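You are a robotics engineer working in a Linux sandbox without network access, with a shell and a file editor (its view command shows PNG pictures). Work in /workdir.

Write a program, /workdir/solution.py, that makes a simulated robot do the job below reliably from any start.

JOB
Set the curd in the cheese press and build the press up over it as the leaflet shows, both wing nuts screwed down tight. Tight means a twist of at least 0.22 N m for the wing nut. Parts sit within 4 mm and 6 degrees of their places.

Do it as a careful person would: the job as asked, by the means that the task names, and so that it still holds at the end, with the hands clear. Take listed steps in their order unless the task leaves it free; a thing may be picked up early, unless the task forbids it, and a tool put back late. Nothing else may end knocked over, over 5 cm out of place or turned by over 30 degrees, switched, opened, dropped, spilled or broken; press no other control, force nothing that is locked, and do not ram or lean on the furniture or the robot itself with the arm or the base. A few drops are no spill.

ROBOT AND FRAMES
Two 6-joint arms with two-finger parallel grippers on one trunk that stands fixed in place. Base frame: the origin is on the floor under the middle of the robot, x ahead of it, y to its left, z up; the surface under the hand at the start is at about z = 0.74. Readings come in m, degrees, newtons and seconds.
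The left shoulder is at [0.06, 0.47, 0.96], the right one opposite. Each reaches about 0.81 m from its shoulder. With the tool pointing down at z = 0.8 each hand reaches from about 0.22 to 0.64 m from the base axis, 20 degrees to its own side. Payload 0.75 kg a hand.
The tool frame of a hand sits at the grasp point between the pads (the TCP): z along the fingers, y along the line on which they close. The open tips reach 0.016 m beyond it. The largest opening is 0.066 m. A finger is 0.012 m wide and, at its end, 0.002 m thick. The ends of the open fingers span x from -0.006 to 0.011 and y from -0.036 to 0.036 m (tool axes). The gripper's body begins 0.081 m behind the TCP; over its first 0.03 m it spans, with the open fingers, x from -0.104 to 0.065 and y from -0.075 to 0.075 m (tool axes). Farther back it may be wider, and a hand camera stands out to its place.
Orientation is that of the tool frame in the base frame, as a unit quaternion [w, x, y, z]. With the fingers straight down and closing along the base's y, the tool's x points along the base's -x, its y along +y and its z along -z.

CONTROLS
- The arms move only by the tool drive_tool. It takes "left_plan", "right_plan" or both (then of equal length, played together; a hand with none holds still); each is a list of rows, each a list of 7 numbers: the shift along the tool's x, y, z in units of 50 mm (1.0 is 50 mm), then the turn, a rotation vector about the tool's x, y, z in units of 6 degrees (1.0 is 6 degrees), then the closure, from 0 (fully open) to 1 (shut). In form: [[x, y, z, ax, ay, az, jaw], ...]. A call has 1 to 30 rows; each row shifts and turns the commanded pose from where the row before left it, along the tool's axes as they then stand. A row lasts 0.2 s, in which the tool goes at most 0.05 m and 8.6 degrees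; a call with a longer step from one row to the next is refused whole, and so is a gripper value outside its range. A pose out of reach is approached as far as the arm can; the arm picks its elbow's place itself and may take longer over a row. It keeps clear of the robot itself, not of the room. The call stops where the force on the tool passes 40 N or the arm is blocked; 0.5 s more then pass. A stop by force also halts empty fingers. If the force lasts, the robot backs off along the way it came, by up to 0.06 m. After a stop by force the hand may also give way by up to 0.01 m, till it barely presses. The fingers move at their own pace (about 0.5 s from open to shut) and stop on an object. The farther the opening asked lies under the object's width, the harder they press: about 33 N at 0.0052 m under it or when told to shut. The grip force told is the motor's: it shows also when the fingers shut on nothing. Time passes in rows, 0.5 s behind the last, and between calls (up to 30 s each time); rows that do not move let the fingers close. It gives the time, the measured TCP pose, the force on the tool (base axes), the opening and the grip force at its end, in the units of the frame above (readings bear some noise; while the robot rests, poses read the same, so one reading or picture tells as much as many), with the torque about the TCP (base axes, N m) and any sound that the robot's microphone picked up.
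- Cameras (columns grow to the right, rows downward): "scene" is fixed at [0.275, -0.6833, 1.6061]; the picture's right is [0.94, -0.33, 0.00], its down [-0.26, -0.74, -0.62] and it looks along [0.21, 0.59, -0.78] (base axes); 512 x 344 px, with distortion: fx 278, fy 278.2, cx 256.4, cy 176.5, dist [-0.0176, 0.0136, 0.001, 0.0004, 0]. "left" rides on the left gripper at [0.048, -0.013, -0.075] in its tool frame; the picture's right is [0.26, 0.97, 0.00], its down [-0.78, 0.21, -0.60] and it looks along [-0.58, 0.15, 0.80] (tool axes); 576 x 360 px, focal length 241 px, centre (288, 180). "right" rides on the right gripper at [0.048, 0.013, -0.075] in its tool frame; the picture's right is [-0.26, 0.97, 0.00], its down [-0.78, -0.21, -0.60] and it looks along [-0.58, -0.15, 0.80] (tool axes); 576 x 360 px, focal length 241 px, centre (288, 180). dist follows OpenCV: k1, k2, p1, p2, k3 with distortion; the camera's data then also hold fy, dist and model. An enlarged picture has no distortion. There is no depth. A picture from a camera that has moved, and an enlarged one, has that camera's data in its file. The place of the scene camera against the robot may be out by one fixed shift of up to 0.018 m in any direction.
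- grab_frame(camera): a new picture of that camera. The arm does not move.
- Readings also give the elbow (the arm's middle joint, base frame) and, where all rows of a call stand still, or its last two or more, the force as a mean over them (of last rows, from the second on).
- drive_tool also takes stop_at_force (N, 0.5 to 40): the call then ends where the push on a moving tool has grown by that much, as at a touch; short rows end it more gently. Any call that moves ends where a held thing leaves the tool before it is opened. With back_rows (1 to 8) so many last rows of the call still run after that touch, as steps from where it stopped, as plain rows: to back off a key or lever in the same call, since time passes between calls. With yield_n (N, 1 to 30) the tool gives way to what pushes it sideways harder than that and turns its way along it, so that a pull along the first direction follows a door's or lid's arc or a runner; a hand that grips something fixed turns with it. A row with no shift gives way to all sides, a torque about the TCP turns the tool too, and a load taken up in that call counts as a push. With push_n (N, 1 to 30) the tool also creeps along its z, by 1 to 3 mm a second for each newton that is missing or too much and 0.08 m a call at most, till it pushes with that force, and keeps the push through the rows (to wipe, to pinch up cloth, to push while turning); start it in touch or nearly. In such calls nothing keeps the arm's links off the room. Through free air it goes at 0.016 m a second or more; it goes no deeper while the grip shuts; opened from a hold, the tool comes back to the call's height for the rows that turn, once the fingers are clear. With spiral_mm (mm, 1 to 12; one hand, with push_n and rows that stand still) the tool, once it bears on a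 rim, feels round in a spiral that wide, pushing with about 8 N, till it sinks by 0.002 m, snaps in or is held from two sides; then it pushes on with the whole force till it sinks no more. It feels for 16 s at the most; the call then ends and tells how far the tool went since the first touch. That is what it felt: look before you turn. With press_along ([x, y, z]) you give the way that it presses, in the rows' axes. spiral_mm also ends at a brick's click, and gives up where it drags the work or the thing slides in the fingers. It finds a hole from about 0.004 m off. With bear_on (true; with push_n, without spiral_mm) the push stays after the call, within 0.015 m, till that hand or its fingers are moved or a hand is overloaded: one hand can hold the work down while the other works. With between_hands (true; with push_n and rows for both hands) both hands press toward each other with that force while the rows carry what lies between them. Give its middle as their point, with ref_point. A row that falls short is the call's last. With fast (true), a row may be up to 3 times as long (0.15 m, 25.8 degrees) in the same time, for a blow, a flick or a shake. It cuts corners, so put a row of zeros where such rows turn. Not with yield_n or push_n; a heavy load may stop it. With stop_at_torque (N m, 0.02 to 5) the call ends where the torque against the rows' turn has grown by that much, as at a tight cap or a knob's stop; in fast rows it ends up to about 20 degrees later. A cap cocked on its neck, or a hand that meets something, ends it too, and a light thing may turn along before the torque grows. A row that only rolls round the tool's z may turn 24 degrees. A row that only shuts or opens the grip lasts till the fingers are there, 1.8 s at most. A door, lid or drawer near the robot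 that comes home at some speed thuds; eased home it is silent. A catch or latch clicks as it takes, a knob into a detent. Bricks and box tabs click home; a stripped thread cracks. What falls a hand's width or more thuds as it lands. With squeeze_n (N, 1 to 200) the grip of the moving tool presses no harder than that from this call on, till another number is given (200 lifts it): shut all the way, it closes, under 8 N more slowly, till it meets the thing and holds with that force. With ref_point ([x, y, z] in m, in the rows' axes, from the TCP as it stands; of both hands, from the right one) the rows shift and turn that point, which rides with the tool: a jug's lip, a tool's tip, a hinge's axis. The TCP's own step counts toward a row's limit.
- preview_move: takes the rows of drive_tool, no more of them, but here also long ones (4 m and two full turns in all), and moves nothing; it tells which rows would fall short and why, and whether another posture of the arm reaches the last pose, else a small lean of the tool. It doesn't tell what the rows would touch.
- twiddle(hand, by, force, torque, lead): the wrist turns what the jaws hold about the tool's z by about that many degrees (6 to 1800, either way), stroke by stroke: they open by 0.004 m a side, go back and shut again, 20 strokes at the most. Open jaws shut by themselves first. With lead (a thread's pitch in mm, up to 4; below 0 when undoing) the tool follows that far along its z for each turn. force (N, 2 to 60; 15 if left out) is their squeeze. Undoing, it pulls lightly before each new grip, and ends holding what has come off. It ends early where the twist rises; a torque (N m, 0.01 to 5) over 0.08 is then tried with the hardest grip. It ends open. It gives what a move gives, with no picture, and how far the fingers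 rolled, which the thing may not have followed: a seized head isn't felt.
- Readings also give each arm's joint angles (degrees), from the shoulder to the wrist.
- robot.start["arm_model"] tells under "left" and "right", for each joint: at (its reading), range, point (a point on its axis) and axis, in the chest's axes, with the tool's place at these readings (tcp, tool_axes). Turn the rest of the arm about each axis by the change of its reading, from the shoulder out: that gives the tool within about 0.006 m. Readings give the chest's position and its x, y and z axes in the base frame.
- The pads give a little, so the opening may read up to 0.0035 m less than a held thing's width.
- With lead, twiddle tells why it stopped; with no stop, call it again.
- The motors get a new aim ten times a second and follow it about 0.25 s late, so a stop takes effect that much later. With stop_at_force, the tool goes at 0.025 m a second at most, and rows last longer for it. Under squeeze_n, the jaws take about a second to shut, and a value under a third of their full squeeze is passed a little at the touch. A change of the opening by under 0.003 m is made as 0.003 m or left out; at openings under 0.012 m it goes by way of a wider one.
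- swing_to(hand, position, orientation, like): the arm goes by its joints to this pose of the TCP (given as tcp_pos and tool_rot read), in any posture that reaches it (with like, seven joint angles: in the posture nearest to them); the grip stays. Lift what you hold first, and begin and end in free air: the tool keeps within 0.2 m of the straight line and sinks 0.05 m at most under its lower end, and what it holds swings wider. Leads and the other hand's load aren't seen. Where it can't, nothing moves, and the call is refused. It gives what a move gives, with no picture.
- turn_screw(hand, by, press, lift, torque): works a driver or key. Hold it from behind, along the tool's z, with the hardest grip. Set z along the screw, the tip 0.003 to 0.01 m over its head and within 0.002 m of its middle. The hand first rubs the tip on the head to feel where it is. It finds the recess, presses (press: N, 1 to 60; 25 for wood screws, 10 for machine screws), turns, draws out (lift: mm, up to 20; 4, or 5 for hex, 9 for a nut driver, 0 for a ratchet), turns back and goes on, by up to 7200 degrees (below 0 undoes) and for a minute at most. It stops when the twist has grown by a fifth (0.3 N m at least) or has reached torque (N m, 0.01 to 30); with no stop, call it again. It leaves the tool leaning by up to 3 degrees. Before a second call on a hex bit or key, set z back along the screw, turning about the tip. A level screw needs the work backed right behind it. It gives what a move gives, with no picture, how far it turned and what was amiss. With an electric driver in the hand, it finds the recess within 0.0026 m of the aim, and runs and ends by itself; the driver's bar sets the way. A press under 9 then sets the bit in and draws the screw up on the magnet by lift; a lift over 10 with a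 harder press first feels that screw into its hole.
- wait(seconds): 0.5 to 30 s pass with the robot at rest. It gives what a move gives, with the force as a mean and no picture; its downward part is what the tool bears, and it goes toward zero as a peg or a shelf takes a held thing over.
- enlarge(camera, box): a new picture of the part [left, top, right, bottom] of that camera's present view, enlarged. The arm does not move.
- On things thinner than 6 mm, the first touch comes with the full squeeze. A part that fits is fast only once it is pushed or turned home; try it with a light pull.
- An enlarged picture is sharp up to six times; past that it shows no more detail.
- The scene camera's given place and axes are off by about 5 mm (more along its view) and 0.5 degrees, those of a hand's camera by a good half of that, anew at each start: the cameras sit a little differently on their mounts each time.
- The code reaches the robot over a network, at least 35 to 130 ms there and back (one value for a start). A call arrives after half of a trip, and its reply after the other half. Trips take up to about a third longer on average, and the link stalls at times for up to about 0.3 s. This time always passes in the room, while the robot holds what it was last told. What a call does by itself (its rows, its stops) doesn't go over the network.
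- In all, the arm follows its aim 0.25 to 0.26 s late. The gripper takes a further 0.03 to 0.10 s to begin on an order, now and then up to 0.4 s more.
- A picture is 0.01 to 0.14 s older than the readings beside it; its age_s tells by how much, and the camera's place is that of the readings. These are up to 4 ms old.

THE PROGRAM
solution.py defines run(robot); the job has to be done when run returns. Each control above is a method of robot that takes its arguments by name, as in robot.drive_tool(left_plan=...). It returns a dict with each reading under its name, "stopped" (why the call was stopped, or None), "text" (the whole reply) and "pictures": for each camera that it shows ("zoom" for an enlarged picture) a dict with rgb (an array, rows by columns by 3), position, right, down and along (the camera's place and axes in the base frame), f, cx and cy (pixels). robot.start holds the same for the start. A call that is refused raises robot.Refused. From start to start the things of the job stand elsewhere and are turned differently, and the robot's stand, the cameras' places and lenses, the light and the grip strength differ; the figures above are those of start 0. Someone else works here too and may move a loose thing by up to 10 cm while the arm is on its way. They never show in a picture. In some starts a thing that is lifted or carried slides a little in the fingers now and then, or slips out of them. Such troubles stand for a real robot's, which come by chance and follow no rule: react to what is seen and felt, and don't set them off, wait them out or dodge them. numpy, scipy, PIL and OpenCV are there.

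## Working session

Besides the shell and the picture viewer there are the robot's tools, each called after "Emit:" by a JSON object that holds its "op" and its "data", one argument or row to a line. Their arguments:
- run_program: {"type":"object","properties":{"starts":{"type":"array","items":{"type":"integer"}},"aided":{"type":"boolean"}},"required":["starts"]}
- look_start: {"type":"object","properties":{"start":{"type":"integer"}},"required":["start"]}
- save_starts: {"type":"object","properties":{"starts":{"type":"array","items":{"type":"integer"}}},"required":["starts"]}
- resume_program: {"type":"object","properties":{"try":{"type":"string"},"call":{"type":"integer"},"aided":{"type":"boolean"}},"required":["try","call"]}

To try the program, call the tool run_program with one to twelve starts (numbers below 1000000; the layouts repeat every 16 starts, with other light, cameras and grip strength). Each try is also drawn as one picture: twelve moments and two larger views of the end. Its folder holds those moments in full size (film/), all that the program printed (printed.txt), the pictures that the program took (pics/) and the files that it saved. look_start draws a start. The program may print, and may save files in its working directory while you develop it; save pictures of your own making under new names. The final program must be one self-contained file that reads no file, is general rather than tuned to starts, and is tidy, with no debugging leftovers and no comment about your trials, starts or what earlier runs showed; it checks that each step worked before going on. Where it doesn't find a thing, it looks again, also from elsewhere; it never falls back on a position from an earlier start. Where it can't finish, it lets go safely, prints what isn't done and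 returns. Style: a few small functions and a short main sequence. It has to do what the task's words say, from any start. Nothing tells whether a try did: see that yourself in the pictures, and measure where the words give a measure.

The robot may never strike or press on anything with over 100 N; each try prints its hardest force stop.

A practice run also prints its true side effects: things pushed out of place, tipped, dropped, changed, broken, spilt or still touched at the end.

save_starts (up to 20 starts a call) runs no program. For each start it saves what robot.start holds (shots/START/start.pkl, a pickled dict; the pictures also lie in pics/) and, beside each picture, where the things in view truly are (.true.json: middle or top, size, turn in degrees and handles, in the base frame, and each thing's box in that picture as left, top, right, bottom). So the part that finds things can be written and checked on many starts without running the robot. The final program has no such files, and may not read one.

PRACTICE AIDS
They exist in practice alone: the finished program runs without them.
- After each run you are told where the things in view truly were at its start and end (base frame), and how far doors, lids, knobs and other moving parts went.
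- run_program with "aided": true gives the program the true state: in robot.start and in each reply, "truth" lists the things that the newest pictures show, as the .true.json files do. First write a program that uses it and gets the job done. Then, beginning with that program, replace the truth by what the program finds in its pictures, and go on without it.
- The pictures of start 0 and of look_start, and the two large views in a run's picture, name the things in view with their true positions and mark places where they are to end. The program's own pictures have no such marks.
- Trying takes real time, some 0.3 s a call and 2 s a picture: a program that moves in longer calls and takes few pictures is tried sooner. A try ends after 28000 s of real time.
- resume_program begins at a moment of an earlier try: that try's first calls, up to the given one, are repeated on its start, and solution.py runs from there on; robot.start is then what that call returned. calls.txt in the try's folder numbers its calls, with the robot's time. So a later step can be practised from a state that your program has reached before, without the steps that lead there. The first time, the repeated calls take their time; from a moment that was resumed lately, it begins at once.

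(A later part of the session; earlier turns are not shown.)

```bash
cd /workdir; ls -la src tools; wc -l src/*.py tools/*.py
```

```text
src:
total 76
drwxr-xr-x 2 agent agent  4096 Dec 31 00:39 .
drwxr-xr-x 8 agent agent  4096 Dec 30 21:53 ..
-rw-r--r-- 1 agent agent  6139 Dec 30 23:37 a_geom.py
-rw-r--r-- 1 agent agent  7450 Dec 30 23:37 b_view.py
-rw-r--r-- 1 agent agent  3448 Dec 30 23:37 c_parts.py
-rw-r--r-- 1 agent agent  2031 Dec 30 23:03 d_kin.py
-rw-r--r-- 1 agent agent  6635 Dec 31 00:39 e_arm.py
-rw-r--r-- 1 agent agent  2870 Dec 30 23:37 f_cal.py
-rw-r--r-- 1 agent agent 10015 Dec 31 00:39 g_plan.py
-rw-r--r-- 1 agent agent  8081 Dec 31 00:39 h_move.py
-rw-r--r-- 1 agent agent  7635 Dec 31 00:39 i_fit.py
-rw-r--r-- 1 agent agent  3191 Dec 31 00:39 j_nuts.py

tools:
total 200
drwxr-xr-x 2 agent agent 4096 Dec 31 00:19 .
drwxr-xr-x 8 agent agent 4096 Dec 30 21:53 ..
-rw-r--r-- 1 agent agent  879 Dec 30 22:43 aid.py
-rw-r--r-- 1 agent agent  464 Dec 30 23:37 build.py
-rw-r--r-- 1 agent agent 2990 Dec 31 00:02 dbg.py
-rw-r--r-- 1 agent agent 1056 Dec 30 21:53 dev.py
-rw-r--r-- 1 agent agent  906 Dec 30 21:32 e1.py
-rw-r--r-- 1 agent agent  583 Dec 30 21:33 e2.py
-rw-r--r-- 1 agent agent 1068 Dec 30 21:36 e3.py
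-rw-r--r-- 1 agent agent 1667 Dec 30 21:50 e4.py
-rw-r--r-- 1 agent agent  436 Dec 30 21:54 e5.py
-rw-r--r-- 1 agent agent  298 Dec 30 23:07 ed.py
-rw-r--r-- 1 agent agent 1230 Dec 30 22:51 fake.py
-rw-r--r-- 1 agent agent 1111 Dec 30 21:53 g1.py
-rw-r--r-- 1 agent agent  920 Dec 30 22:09 g10.py
-rw-r--r-- 1 agent agent  818 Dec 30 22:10 g11.py
-rw-r--r-- 1 agent agent 1305 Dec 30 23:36 g12.py
-rw-r--r-- 1 agent agent 1722 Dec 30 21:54 g2.py
-rw-r--r-- 1 agent agent 1414 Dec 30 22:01 g3.py
-rw-r--r-- 1 agent agent 2876 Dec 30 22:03 g4.py
-rw-r--r-- 1 agent agent 1315 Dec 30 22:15 g5.py
-rw-r--r-- 1 agent agent 3061 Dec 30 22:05 g6.py
-rw-r--r-- 1 agent agent  399 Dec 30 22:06 g7.py
-rw-r--r-- 1 agent agent 2410 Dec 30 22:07 g8.py
-rw-r--r-- 1 agent agent 1434 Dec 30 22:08 g9.py
-rw-r--r-- 1 agent agent 1726 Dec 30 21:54 gfit.py
-rw-r--r-- 1 agent agent 1365 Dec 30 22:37 lay.py
-rwxr-xr-x 1 agent agent  439 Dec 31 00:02 lg.sh
-rw-r--r-- 1 agent agent 3322 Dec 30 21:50 lib0.py
-rw-r--r-- 1 agent agent  807 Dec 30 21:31 mont.py
-rw-r--r-- 1 agent agent  384 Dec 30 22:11 t1.py
-rw-r--r-- 1 agent agent 1185 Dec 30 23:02 t10.py
-rw-r--r-- 1 agent agent  545 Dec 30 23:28 t11.py
-rw-r--r-- 1 agent agent  455 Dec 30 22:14 t2.py
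-rw-r--r-- 1 agent agent 1628 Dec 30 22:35 t3.py
-rw-r--r-- 1 agent agent  832 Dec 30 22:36 t4.py
-rw-r--r-- 1 agent agent 1375 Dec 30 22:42 t5.py
-rw-r--r-- 1 agent agent 1229 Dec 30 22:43 t6.py
-rw-r--r-- 1 agent agent 1438 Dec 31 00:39 t7.py
-rw-r--r-- 1 agent agent 1129 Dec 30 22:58 t8.py
-rw-r--r-- 1 agent agent 3089 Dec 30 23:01 t9.py
-rw-r--r-- 1 agent agent 1786 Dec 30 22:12 x1.py
-rw-r--r-- 1 agent agent 3222 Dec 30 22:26 x2.py
-rw-r--r-- 1 agent agent 3442 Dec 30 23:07 x3.py
-rw-r--r-- 1 agent agent 1471 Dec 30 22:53 x4.py
-rw-r--r-- 1 agent agent 1135 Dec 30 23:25 x5.py
-rw-r--r-- 1 agent agent  943 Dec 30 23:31 x6.py
-rw-r--r-- 1 agent agent 4144 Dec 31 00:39 x7.py
-rw-r--r-- 1 agent agent 1796 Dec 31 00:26 x8.py
   165 src/a_geom.py
   128 src/b_view.py
    61 src/c_parts.py
    38 src/d_kin.py
   127 src/e_arm.py
    50 src/f_cal.py
   181 src/g_plan.py
   169 src/h_move.py
   143 src/i_fit.py
    73 src/j_nuts.py
    13 tools/aid.py
     6 tools/build.py
    44 tools/dbg.py
    21 tools/dev.py
    15 tools/e1.py
    14 tools/e2.py
    22 tools/e3.py
    29 tools/e4.py
    10 tools/e5.py
     7 tools/ed.py
    21 tools/fake.py
    26 tools/g1.py
    13 tools/g10.py
    15 tools/g11.py
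    20 tools/g12.py
    25 tools/g2.py
    22 tools/g3.py
    41 tools/g4.py
    27 tools/g5.py
    39 tools/g6.py
     8 tools/g7.py
    37 tools/g8.py
    27 tools/g9.py
    30 tools/gfit.py
    22 tools/lay.py
    65 tools/lib0.py
    15 tools/mont.py
    11 tools/t1.py
    16 tools/t10.py
     6 tools/t11.py
    10 tools/t2.py
    29 tools/t3.py
    15 tools/t4.py
    20 tools/t5.py
    20 tools/t6.py
    27 tools/t7.py
    18 tools/t8.py
    37 tools/t9.py
    30 tools/x1.py
    51 tools/x2.py
    52 tools/x3.py
    24 tools/x4.py
    15 tools/x5.py
    14 tools/x6.py
    68 tools/x7.py
    26 tools/x8.py
  2258 total
```

```bash
cd /workdir; cat src/a_geom.py src/b_view.py
```

```text
import collections
import functools
import itertools
import math

import cv2
import numpy as np
from scipy import ndimage, optimize, spatial
from scipy.sparse import csgraph
from scipy.spatial.transform import Rotation

MM = 0.001
TABLE = 0.74
X, Y, Z = np.eye(3)


class Trouble(Exception):
    """A step did not work."""


# ---------------------------------------------------------------- poses (4 x 4 matrices)

def shift(x=0.0, y=0.0, z=0.0):
    pose = np.eye(4)
    pose[:3, 3] = x, y, z
    return pose


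def turn(axis, degrees):
    pose = np.eye(4)
    pose[:3, :3] = cv2.Rodrigues(np.asarray(axis, float) * math.radians(degrees))[0]
    return pose


def place_of(pose):
    return pose[:3, 3]


def apply(pose, points):
    return np.asarray(points) @ pose[:3, :3].T + pose[:3, 3]


def inverse(pose):
    result = np.eye(4)
    result[:3, :3] = pose[:3, :3].T
    result[:3, 3] = -pose[:3, :3].T @ pose[:3, 3]
    return result


def nudged(pose, step):
    """The pose shifted by step[:3] (m) and turned about its own origin by step[3:] (degrees), in base axes."""
    result = turn(step[3:], 1) @ pose
    result[:3, 3] = pose[:3, 3] + step[:3]
    return result


def step_between(start, end):
    """The step that nudges start to end."""
    spin = Rotation.from_matrix(end[:3, :3] @ start[:3, :3].T).as_rotvec(degrees=True)
    return np.concatenate([end[:3, 3] - start[:3, 3], spin])


def heading(pose):
    return math.degrees(math.atan2(pose[1, 0], pose[0, 0]))


def tilt(pose):
    """The angle between the pose's z axis and the upright."""
    return math.degrees(math.acos(np.clip(pose[2, 2], -1, 1)))


def best(scored, count=1):
    """The first few of the tuples, ordered by the score that each begins with."""
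    return sorted(scored, key=lambda entry: -entry[0])[:count]


def length(vector):
    return np.linalg.norm(vector, axis=-1)


def unit(vector):
    return vector / (length(vector)[..., None] + 1e-12)


# ---------------------------------------------------------------- solids, given in mm

class Tube:
    """An upright cylinder, with a bore or without."""

    def __init__(self, radius, bottom, top, bore=0.0, at=(0, 0), rims=(0, 1)):
        self.radius, self.bore, self.heights = radius * MM, bore * MM, np.array([bottom, top]) * MM
        self.at, self.rims = np.array([*at, 0]) * MM, rims
        self.corners = self.at + np.c_[[[-self.radius] * 2, [self.radius] * 2], self.heights]

    def edges(self, eye, spacing):
        """Points on the rims and on the outline seen from the eye, and the edge's direction at each."""
        for radius in filter(None, (self.radius, self.bore)):
            angles = np.linspace(0, 2 * np.pi, int(np.clip(6.3 * radius / spacing, 16, 72)), endpoint=False)
            outward = np.c_[np.cos(angles), np.sin(angles), 0 * angles]
            for rim in self.rims:
                yield self.at + radius * outward + self.heights[rim] * Z, outward[:, [1, 0, 2]] * [-1, 1, 0]
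        x, y, _ = eye - self.at
        if math.hypot(x, y) > 1.05 * self.radius:
            for side in (-1, 1):
                angle = math.atan2(y, x) + side * math.acos(self.radius / math.hypot(x, y))
                foot = self.at + self.radius * np.array([math.cos(angle), math.sin(angle), 0])
                yield segment(foot + self.heights[0] * Z, foot + self.heights[1] * Z, spacing)

    def hides(self, points, eye, margin):
        """Which points' lines of sight pass through the tube, grown by the margin."""
        start, ray = points - self.at, eye - points + 1e-9
        cuts = (self.heights + [-margin, margin] - start[:, 2:]) / ray[:, 2:]
        enter, leave = np.maximum(cuts.min(1), 0), np.minimum(cuts.max(1), 1)
        a, b, c = (ray[:, :2] ** 2).sum(1), (start * ray)[:, :2].sum(1), (start[:, :2] ** 2).sum(1)
        nearest, *ends = (a * t * t + 2 * b * t + c for t in (np.clip(-b / a, enter, leave), enter, leave))
        in_wall = np.maximum(*ends) > (self.bore - margin) ** 2 if self.bore else True
        return (enter < leave) & (nearest < (self.radius + margin) ** 2) & in_wall

    def distance(self, points):
        out = length(points[..., :2] - self.at[:2])
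        across = np.maximum(out - self.radius, self.bore - out if self.bore else -1)
        along = np.maximum(self.heights[0] - points[..., 2], points[..., 2] - self.heights[1])
        return np.where((across > 0) & (along > 0), np.hypot(across, along), np.maximum(across, along))


class Block:
    """A convex solid between two polygons of as many corners."""

    def __init__(self, first, second):
        first, second = np.array(first) * MM, np.array(second) * MM
        self.corners = np.r_[first, second]
        self.lines = [*zip(first, np.roll(first, 1, 0)), *zip(second, np.roll(second, 1, 0)), *zip(first, second)]
        self.faces = np.unique(spatial.ConvexHull(self.corners).equations.round(6), axis=0)

    def edges(self, eye, spacing):
        return (segment(a, b, spacing) for a, b in self.lines)

    def hides(self, points, eye, margin):
        outside = points @ self.faces[:, :3].T + self.faces[:, 3] - margin
        rate = (eye - points) @ self.faces[:, :3].T + 1e-12
        enter, leave = np.where(rate < 0, -outside / rate, 0).max(1), np.where(rate > 0, -outside / rate, 1).min(1)
        return np.maximum(enter, 0) < np.minimum(leave, 1)

    def distance(self, points):
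        return (points @ self.faces[:, :3].T + self.faces[:, 3]).max(-1)


def box(xs, ys, zs):
    ring = [(xs[0], ys[0]), (xs[1], ys[0]), (xs[1], ys[1]), (xs[0], ys[1])]
    return Block(*([(x, y, z) for x, y in ring] for z in zs))


def bounds(solids):
    corners = np.concatenate([solid.corners for solid in solids])
    return corners.min(0), corners.max(0)


def segment(a, b, spacing):
    count = min(int(length(b - a) / spacing + 0.5), 24)
    return a + (b - a) * (np.arange(count)[:, None] + 0.5) / max(count, 1), np.tile(unit(b - a), (count, 1))


def hidden(solids, pose, points, eye, margin):
    points, eye = apply(inverse(pose), points), apply(inverse(pose), eye)
    return np.any([solid.hides(points, eye, margin) for solid in solids], axis=0)


# ---------------------------------------------------------------- fitting solids to pictures

class View:
    """A picture, the pose of its camera, and the (solids, pose) that may stand in front of what is looked for."""

    def __init__(self, picture, camera, screens=()):
        self.camera, self.eye, self.screens = camera, place_of(camera), list(screens)
        self.focal, self.centre = picture["f"], np.array([picture["cx"], picture["cy"]]) - 0.5
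        self.colours = cv2.GaussianBlur(picture["rgb"].astype(np.float32), (0, 0), 0.7)
        self.size = np.array(self.colours.shape[1::-1])
        gx, gy = (cv2.Sobel(self.colours, -1, *order, scale=1 / 8) for order in ((1, 0), (0, 1)))
        xx, xy, yy = ((a * b).sum(2) for a, b in ((gx, gx), (gx, gy), (gy, gy)))
        faint = (1.5 + 0.03 * cv2.blur(self.colours.sum(2) / 3, (5, 5))) ** 2
        self.grain = np.dstack([xx - yy, 2 * xy]) / (xx + yy + faint)[..., None]

    def project(self, points):
        local = apply(inverse(self.camera), points)
        return self.centre + self.focal * local[..., :2] / np.maximum(local[..., 2:], 1e-3)

    def ray(self, pixels):
        flat = (np.asarray(pixels, float) - self.centre) / self.focal
        return unit(np.concatenate([flat, np.ones_like(flat[..., :1])], -1) @ self.camera[:3, :3].T)

    def shows(self, points, border=2):
        pixels = self.project(points)
        seen = ((pixels >= border) & (pixels < self.size - border)).all(-1)
        for solids, pose, margin in self.screens:
            seen[seen] = ~hidden(solids, pose, points[seen], self.eye, margin)
        return seen

    def outline(self, solids, pose, spacing=4):
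        """The solids' visible edge points, their pixels and the edges' normals in the picture."""
        eye = apply(inverse(pose), self.eye)
        edges = [edge for solid in solids for edge in solid.edges(eye, spacing * length(eye) / self.focal)]
        points, ways = (np.concatenate(part) for part in zip(*edges))
        points, ways = apply(pose, points), ways @ pose[:3, :3].T
        seen = self.shows(points)
        seen[seen] = ~hidden(solids, pose, points[seen], self.eye, -0.1 * MM)
        points, ways, pixels = points[seen], ways[seen], self.project(points[seen])
        return points, pixels, unit(self.project(points + 1e-4 * ways) - pixels)[:, ::-1] * [1, -1]

    def find_edges(self, pixels, normals, reach):
        """How far along its normal the likeliest edge lies from each pixel, and how clear it is (0 to 1)."""
        steps = np.arange(-reach - 1, reach + 1.1, 0.5)
        line = pixels[:, None] + steps[:, None] * normals[:, None]
        profile = sum(sample(self.colours, line + side * normals[:, None, ::-1] * [1, -1]) for side in (-1, 0, 1)) / 3
        slope = length(profile[:, 2:] - profile[:, :-2])
        clear = slope / (slope + 2.5 + 0.04 * profile[:, 1:-1].mean(2))
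        before, here, after = slope[:, :-2], slope[:, 1:-1], slope[:, 2:]
        merit = clear[:, 1:-1] ** 2 * np.exp(-(steps[2:-2] / reach) ** 2) * ((here >= before) & (here > after))
        best = np.arange(len(pixels)), merit.argmax(1)
        finer = 0.25 * (before - after)[best] / np.minimum((before - 2 * here + after)[best], -1e-6)
        return steps[2:-2][best[1]] + np.clip(finer, -0.25, 0.25), clear[:, 1:-1][best] * (merit[best] > 0)

    def slopes(self, points, normals, pivot):
        """Pixels moved along the normals for each part of a step about the pivot."""
        local = apply(inverse(self.camera), points)
        push = np.c_[normals, -(normals * local[:, :2]).sum(1) / local[:, 2]] * self.focal / local[:, 2:]
        push = push @ self.camera[:3, :3].T
        return np.c_[push, np.radians(np.cross(points - pivot, push))]

    def agreement(self, pixels, normals, blur=0.0):
        """How well the picture's edges run as the given ones do: near 0 by chance, 1 at best."""
        grain = cv2.GaussianBlur(self.grain, (0, 0), blur) if blur else self.grain
        x, y = normals[..., 0], normals[..., 1]
        return (sample(grain, pixels) * np.stack([x * x - y * y, 2 * x * y], -1)).sum(-1)


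def sample(image, pixels):
    """The image's values at an array of pixels, which need not be whole."""
    flat = np.asarray(pixels, np.float32).reshape(-1, 2)
    padded = np.resize(flat, (len(flat) // 1024 + 1, 1024, 2))
    values = cv2.remap(image, padded, None, cv2.INTER_LINEAR, borderMode=cv2.BORDER_REPLICATE)
    return values.reshape(-1, *image.shape[2:])[:len(flat)].reshape(*np.shape(pixels)[:-1], *image.shape[2:])


def spread_of(across, up, lean, spin):
    """A spread of poses (its columns are independent, likely steps), from millimetres and degrees."""
    return np.diag([across * MM, across * MM, up * MM, lean, lean, spin])


def refine(solids, pose, views, spread, prior=None, reaches=(6, 4, 3, 2, 2, 1.5)):
    """The pose that lays the solids' edges on those of the views, within about the spread of the prior.
    Also gives what the views alone know about it (an inverse covariance)."""
    prior, stiffness = pose if prior is None else prior, np.linalg.inv(spread @ spread.T)
    knowledge = np.zeros((6, 6))
    for reach in reaches:
        rows = []
        for view in views:
            points, pixels, normals = view.outline(solids, pose)
            if len(points):
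                noise = math.hypot(0.4, 0.15 * MM * view.focal / length(place_of(pose) - view.eye))
                rows.append(np.c_[view.slopes(points, normals, place_of(pose)),
                                  *view.find_edges(pixels, normals, reach), np.full(len(points), 3 * noise)])
        if not rows:
            break
        slopes, (gaps, clear, noise) = np.concatenate(rows)[:, :6], np.concatenate(rows)[:, 6:].T
        step, pull = np.zeros(6), stiffness @ step_between(pose, prior)
        for _ in range(4):
            weights = clear ** 2 / (1 + ((gaps - slopes @ step) / (0.4 * reach)) ** 2) ** 2 / noise ** 2
            knowledge = slopes.T * weights @ slopes
            step = np.linalg.solve(knowledge + stiffness, slopes.T * weights @ gaps + pull)
        pose = nudged(pose, step)
    return pose, knowledge


def match(solids, pose, views):
    """How well the solids at this pose agree with the views (0 to 1), and at how many points."""
    scores = np.concatenate([view.agreement(*view.outline(solids, pose)[1:]) for view in views])
    return scores.sum() / (len(scores) + 3), len(scores)


def slide(solids, pose, view, radius, count=1):
    """The poses, at the same distance and up to radius pixels off, at which the solids best suit the view."""
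    _, pixels, normals = view.outline(solids, pose)
    keep = np.linspace(0, len(pixels) - 1, min(len(pixels), 250)).astype(int)
    stride = max(1.0, radius / 24)
    grid = np.arange(-radius, radius + 0.1, stride)
    offsets = np.stack(np.meshgrid(grid, grid), -1)
    scores = view.agreement(pixels[keep] + offsets[:, :, None], normals[keep], 0.7 * stride).sum(-1) / (len(keep) + 3)
    peaks = np.argwhere(scores == ndimage.maximum_filter(scores, 5))
    peaks = peaks[np.argsort(-scores[tuple(peaks.T)])[:count]]
    ray = place_of(pose) - view.eye
    middle = pixels.mean(0) if len(pixels) else view.centre
    swings = [np.degrees(np.cross(view.ray(middle), view.ray(middle + offsets[tuple(peak)]))) for peak in peaks]
    return [(scores[tuple(peak)], shift(*np.cross(np.radians(swing), ray)) @ pose) for peak, swing in zip(peaks, swings)]
```

```bash
cd /workdir; cat src/c_parts.py src/d_kin.py
```

```text
# ---------------------------------------------------------------- the parts and the hand (mm; a part's origin is at its foot)

ROD_X, ROD_TOP, PLATE_TOP = 95.7, 233.5, 25
PLATE = [box((-130, 130), (-85, 85), (3, PLATE_TOP)),
         *(Tube(7, PLATE_TOP, PLATE_TOP + 7, at=(x, 0), rims=(1,)) for x in (-ROD_X, ROD_X)),
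         *(Tube(4, PLATE_TOP, PLATE_TOP + 6.5, at=at) for at in itertools.product((-53.4, 53.4), repeat=2))]
RODS = [[Tube(3.75, PLATE_TOP + 7, ROD_TOP - 23.5, at=(x, 0), rims=(1,)), Tube(4, ROD_TOP - 23.5, ROD_TOP - 1, at=(x, 0), rims=(1,)),
         Tube(3.2, ROD_TOP - 1, ROD_TOP, at=(x, 0), rims=(1,))] for x in (-ROD_X, ROD_X)]
BASE = PLATE + RODS[0] + RODS[1]
WING = [(7.6, 1.4), (13.1, 3.1), (20.5, 11.8), (20.4, 19.3), (14.1, 20.3), (7.6, 11)]
SHAPES = {
    "base": BASE,
    "board": [box((-110, 110), (-50, 50), (0, 8)), *(Tube(3.5, 8, 22, at=(x, 20), rims=(1,)) for x in (-80, -30)),
              *(box((x - 8, x + 8), (17, 33), (8, 16)) for x in (20, 75))],
    "leaflet": [Block(*([(x, -96, 0), (x, 96, 0), (x, 0, 265)] for x in (-210, 210)))],
    "dish": [Tube(70, 0, 23, 66.3), Tube(52, 3, 7.5, 49.5, rims=(1,))],
    "hoop": [Tube(49, 0, 75, 45.2), Tube(45, 1, 47, rims=(1,))],
    "follower": [Tube(44.5, 0, 12), Tube(10, 12, 30), Tube(8, 30, 32, rims=(1,))],
    "block": [Tube(21.6, 0, 45, 10.3)],
    "bar": [box((-118, 118), (-17, 17), (0, 18)), *(Tube(4.8, 18, 18.05, at=(x, 0), rims=(1,)) for x in (-ROD_X, ROD_X))],
    "spring": [Tube(8.8, 2, 38, 5.5)],
    "washer": [Tube(13, 0, 3, 4.3)],
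    "nut": [Tube(8.3, 0, 11, 4.2), *(Block(*([(x, side * y, z) for y, z in WING] for x in (-1.5, 1.5))) for side in (-1, 1))]}


def fingers(opening):
    """The fingers' tapered ends, in the tool frame."""
    tip = [(-1.3, 0, 16), (8.7, 0, 16), (8.7, 1.5, 16), (-1.3, 1.5, 16)]
    root = [(-21.5, 5.4, -45), (20.5, 6.3, -45), (21.1, 27.9, -45), (-21.5, 27.9, -45)]
    return [Block(*([(x, side * (opening / MM / 2 + y), z) for x, y, z in ring] for ring in (tip, root))) for side in (-1, 1)]


def knuckles(opening):
    """The fingers' thick rear parts."""
    return [box((-25, 32), sorted(side * (opening / MM / 2 + y) for y in (6, 27)), (-70, -44)) for side in (-1, 1)]


def camera_mount(side):
    """The hand camera's pose in the tool frame as it is built, before it is measured."""
    sign = 1 if side == "left" else -1
    return shift(0.0484, -0.0129 * sign, -0.074) @ turn(Z, 90 - 14.84 * sign) @ turn(X, -36.64)


@functools.cache
def hand_balls(side):
    """Balls that fill the shut hand: middle in the tool frame, radius, and their share of the opening along y."""
    body = [(50, -13 if side == "left" else 13, -79, 20), (-6, 0, -125, 40), (0, 0, -165, 40), (-45, 0, -122, 25),
            *((x, y, z, 15) for x in (-70, -91) for y in (-10, 10) for z in (-109, -127)),
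            *((x, y, -92, 17) for x in (-12, 12) for y in range(-63, 64, 21))]
    finger = [(x, 16, z, 17) for x in (-12, 17) for z in (-54, -72)]
    for back in (0.8, 6, 12, 20, 30, 42, 55):
        radius = 0.75 + 0.17 * back
        edges = -1.3 - 0.33 * back + 0.7 * radius, 8.7 + 0.2 * back - 0.7 * radius
        finger += [(x, 0.1 * back + radius, 16 - back, radius) for x in edges]
    return np.array([(*np.array(ball) * MM, 0) for ball in body]
                    + [(*np.array(ball) * [1, sign, 1, 1] * MM, sign / 2) for ball in finger for sign in (-1, 1)])


FRAME, FOCAL = np.array([576, 360]), 241.3


# ---------------------------------------------------------------- the arms' kinematics (joint angles in degrees)

SHOULDERS = {"left": np.array([0.06, 0.47, 0.96]), "right": np.array([0.06, -0.47, 0.96])}
UPPER_ARM, FOREARM, HAND = 0.3058, 0.3, 0.1997
JOINTS = [(Z, 0), (Y, UPPER_ARM), (Y, FOREARM), (Z, 0), (Y, 0), (Z, HAND)]


def turns(axis, degrees):
    """Rotation matrices about one axis for an array of angles."""
    across, angles = np.cross(np.eye(3), axis), np.radians(degrees)[..., None, None]
    return np.eye(3) + np.sin(angles) * across + (1 - np.cos(angles)) * across @ across


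def links(shoulder, angles):
    """The pose at the end of each link, for one set of angles or an array of them. The last is the tool's."""
    pose, poses = np.tile(shift(*shoulder), (*np.shape(angles)[:-1], 1, 1)), []
    for (axis, reach), angle in zip(JOINTS, np.moveaxis(angles, -1, 0)):
        pose = pose.copy()
        pose[..., :3, :3] = pose[..., :3, :3] @ turns(axis, angle)
        pose[..., :3, 3] += reach * pose[..., :3, 2]
        poses.append(pose)
    return poses


def angles_for(shoulder, poses):
    """The joint angles that give tool poses, elbow up. Out of reach, the arm is stretched toward them."""
    wrist = poses[..., :3, 3] - HAND * poses[..., :3, 2] - shoulder
    span = np.clip(length(wrist), 0.05, UPPER_ARM + FOREARM)
    waist = np.degrees(np.arctan2(wrist[..., 1], wrist[..., 0]))
    elbow = np.arccos(np.clip((span ** 2 - UPPER_ARM ** 2 - FOREARM ** 2) / (2 * UPPER_ARM * FOREARM), -1, 1))
    lean = (np.arctan2(length(wrist[..., :2]), wrist[..., 2])
            - np.arctan2(FOREARM * np.sin(elbow), UPPER_ARM + FOREARM * np.cos(elbow)))
    rest = np.swapaxes(turns(Z, waist) @ turns(Y, np.degrees(lean + elbow)), -1, -2) @ poses[..., :3, :3]
    roll, spin = np.arctan2(rest[..., 1, 2], rest[..., 0, 2]), np.arctan2(rest[..., 2, 1], -rest[..., 2, 0])
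    pitch = np.arccos(np.clip(rest[..., 2, 2], -1, 1))
    return np.stack([waist, *np.degrees([lean, elbow, roll, pitch, spin])], -1)
```

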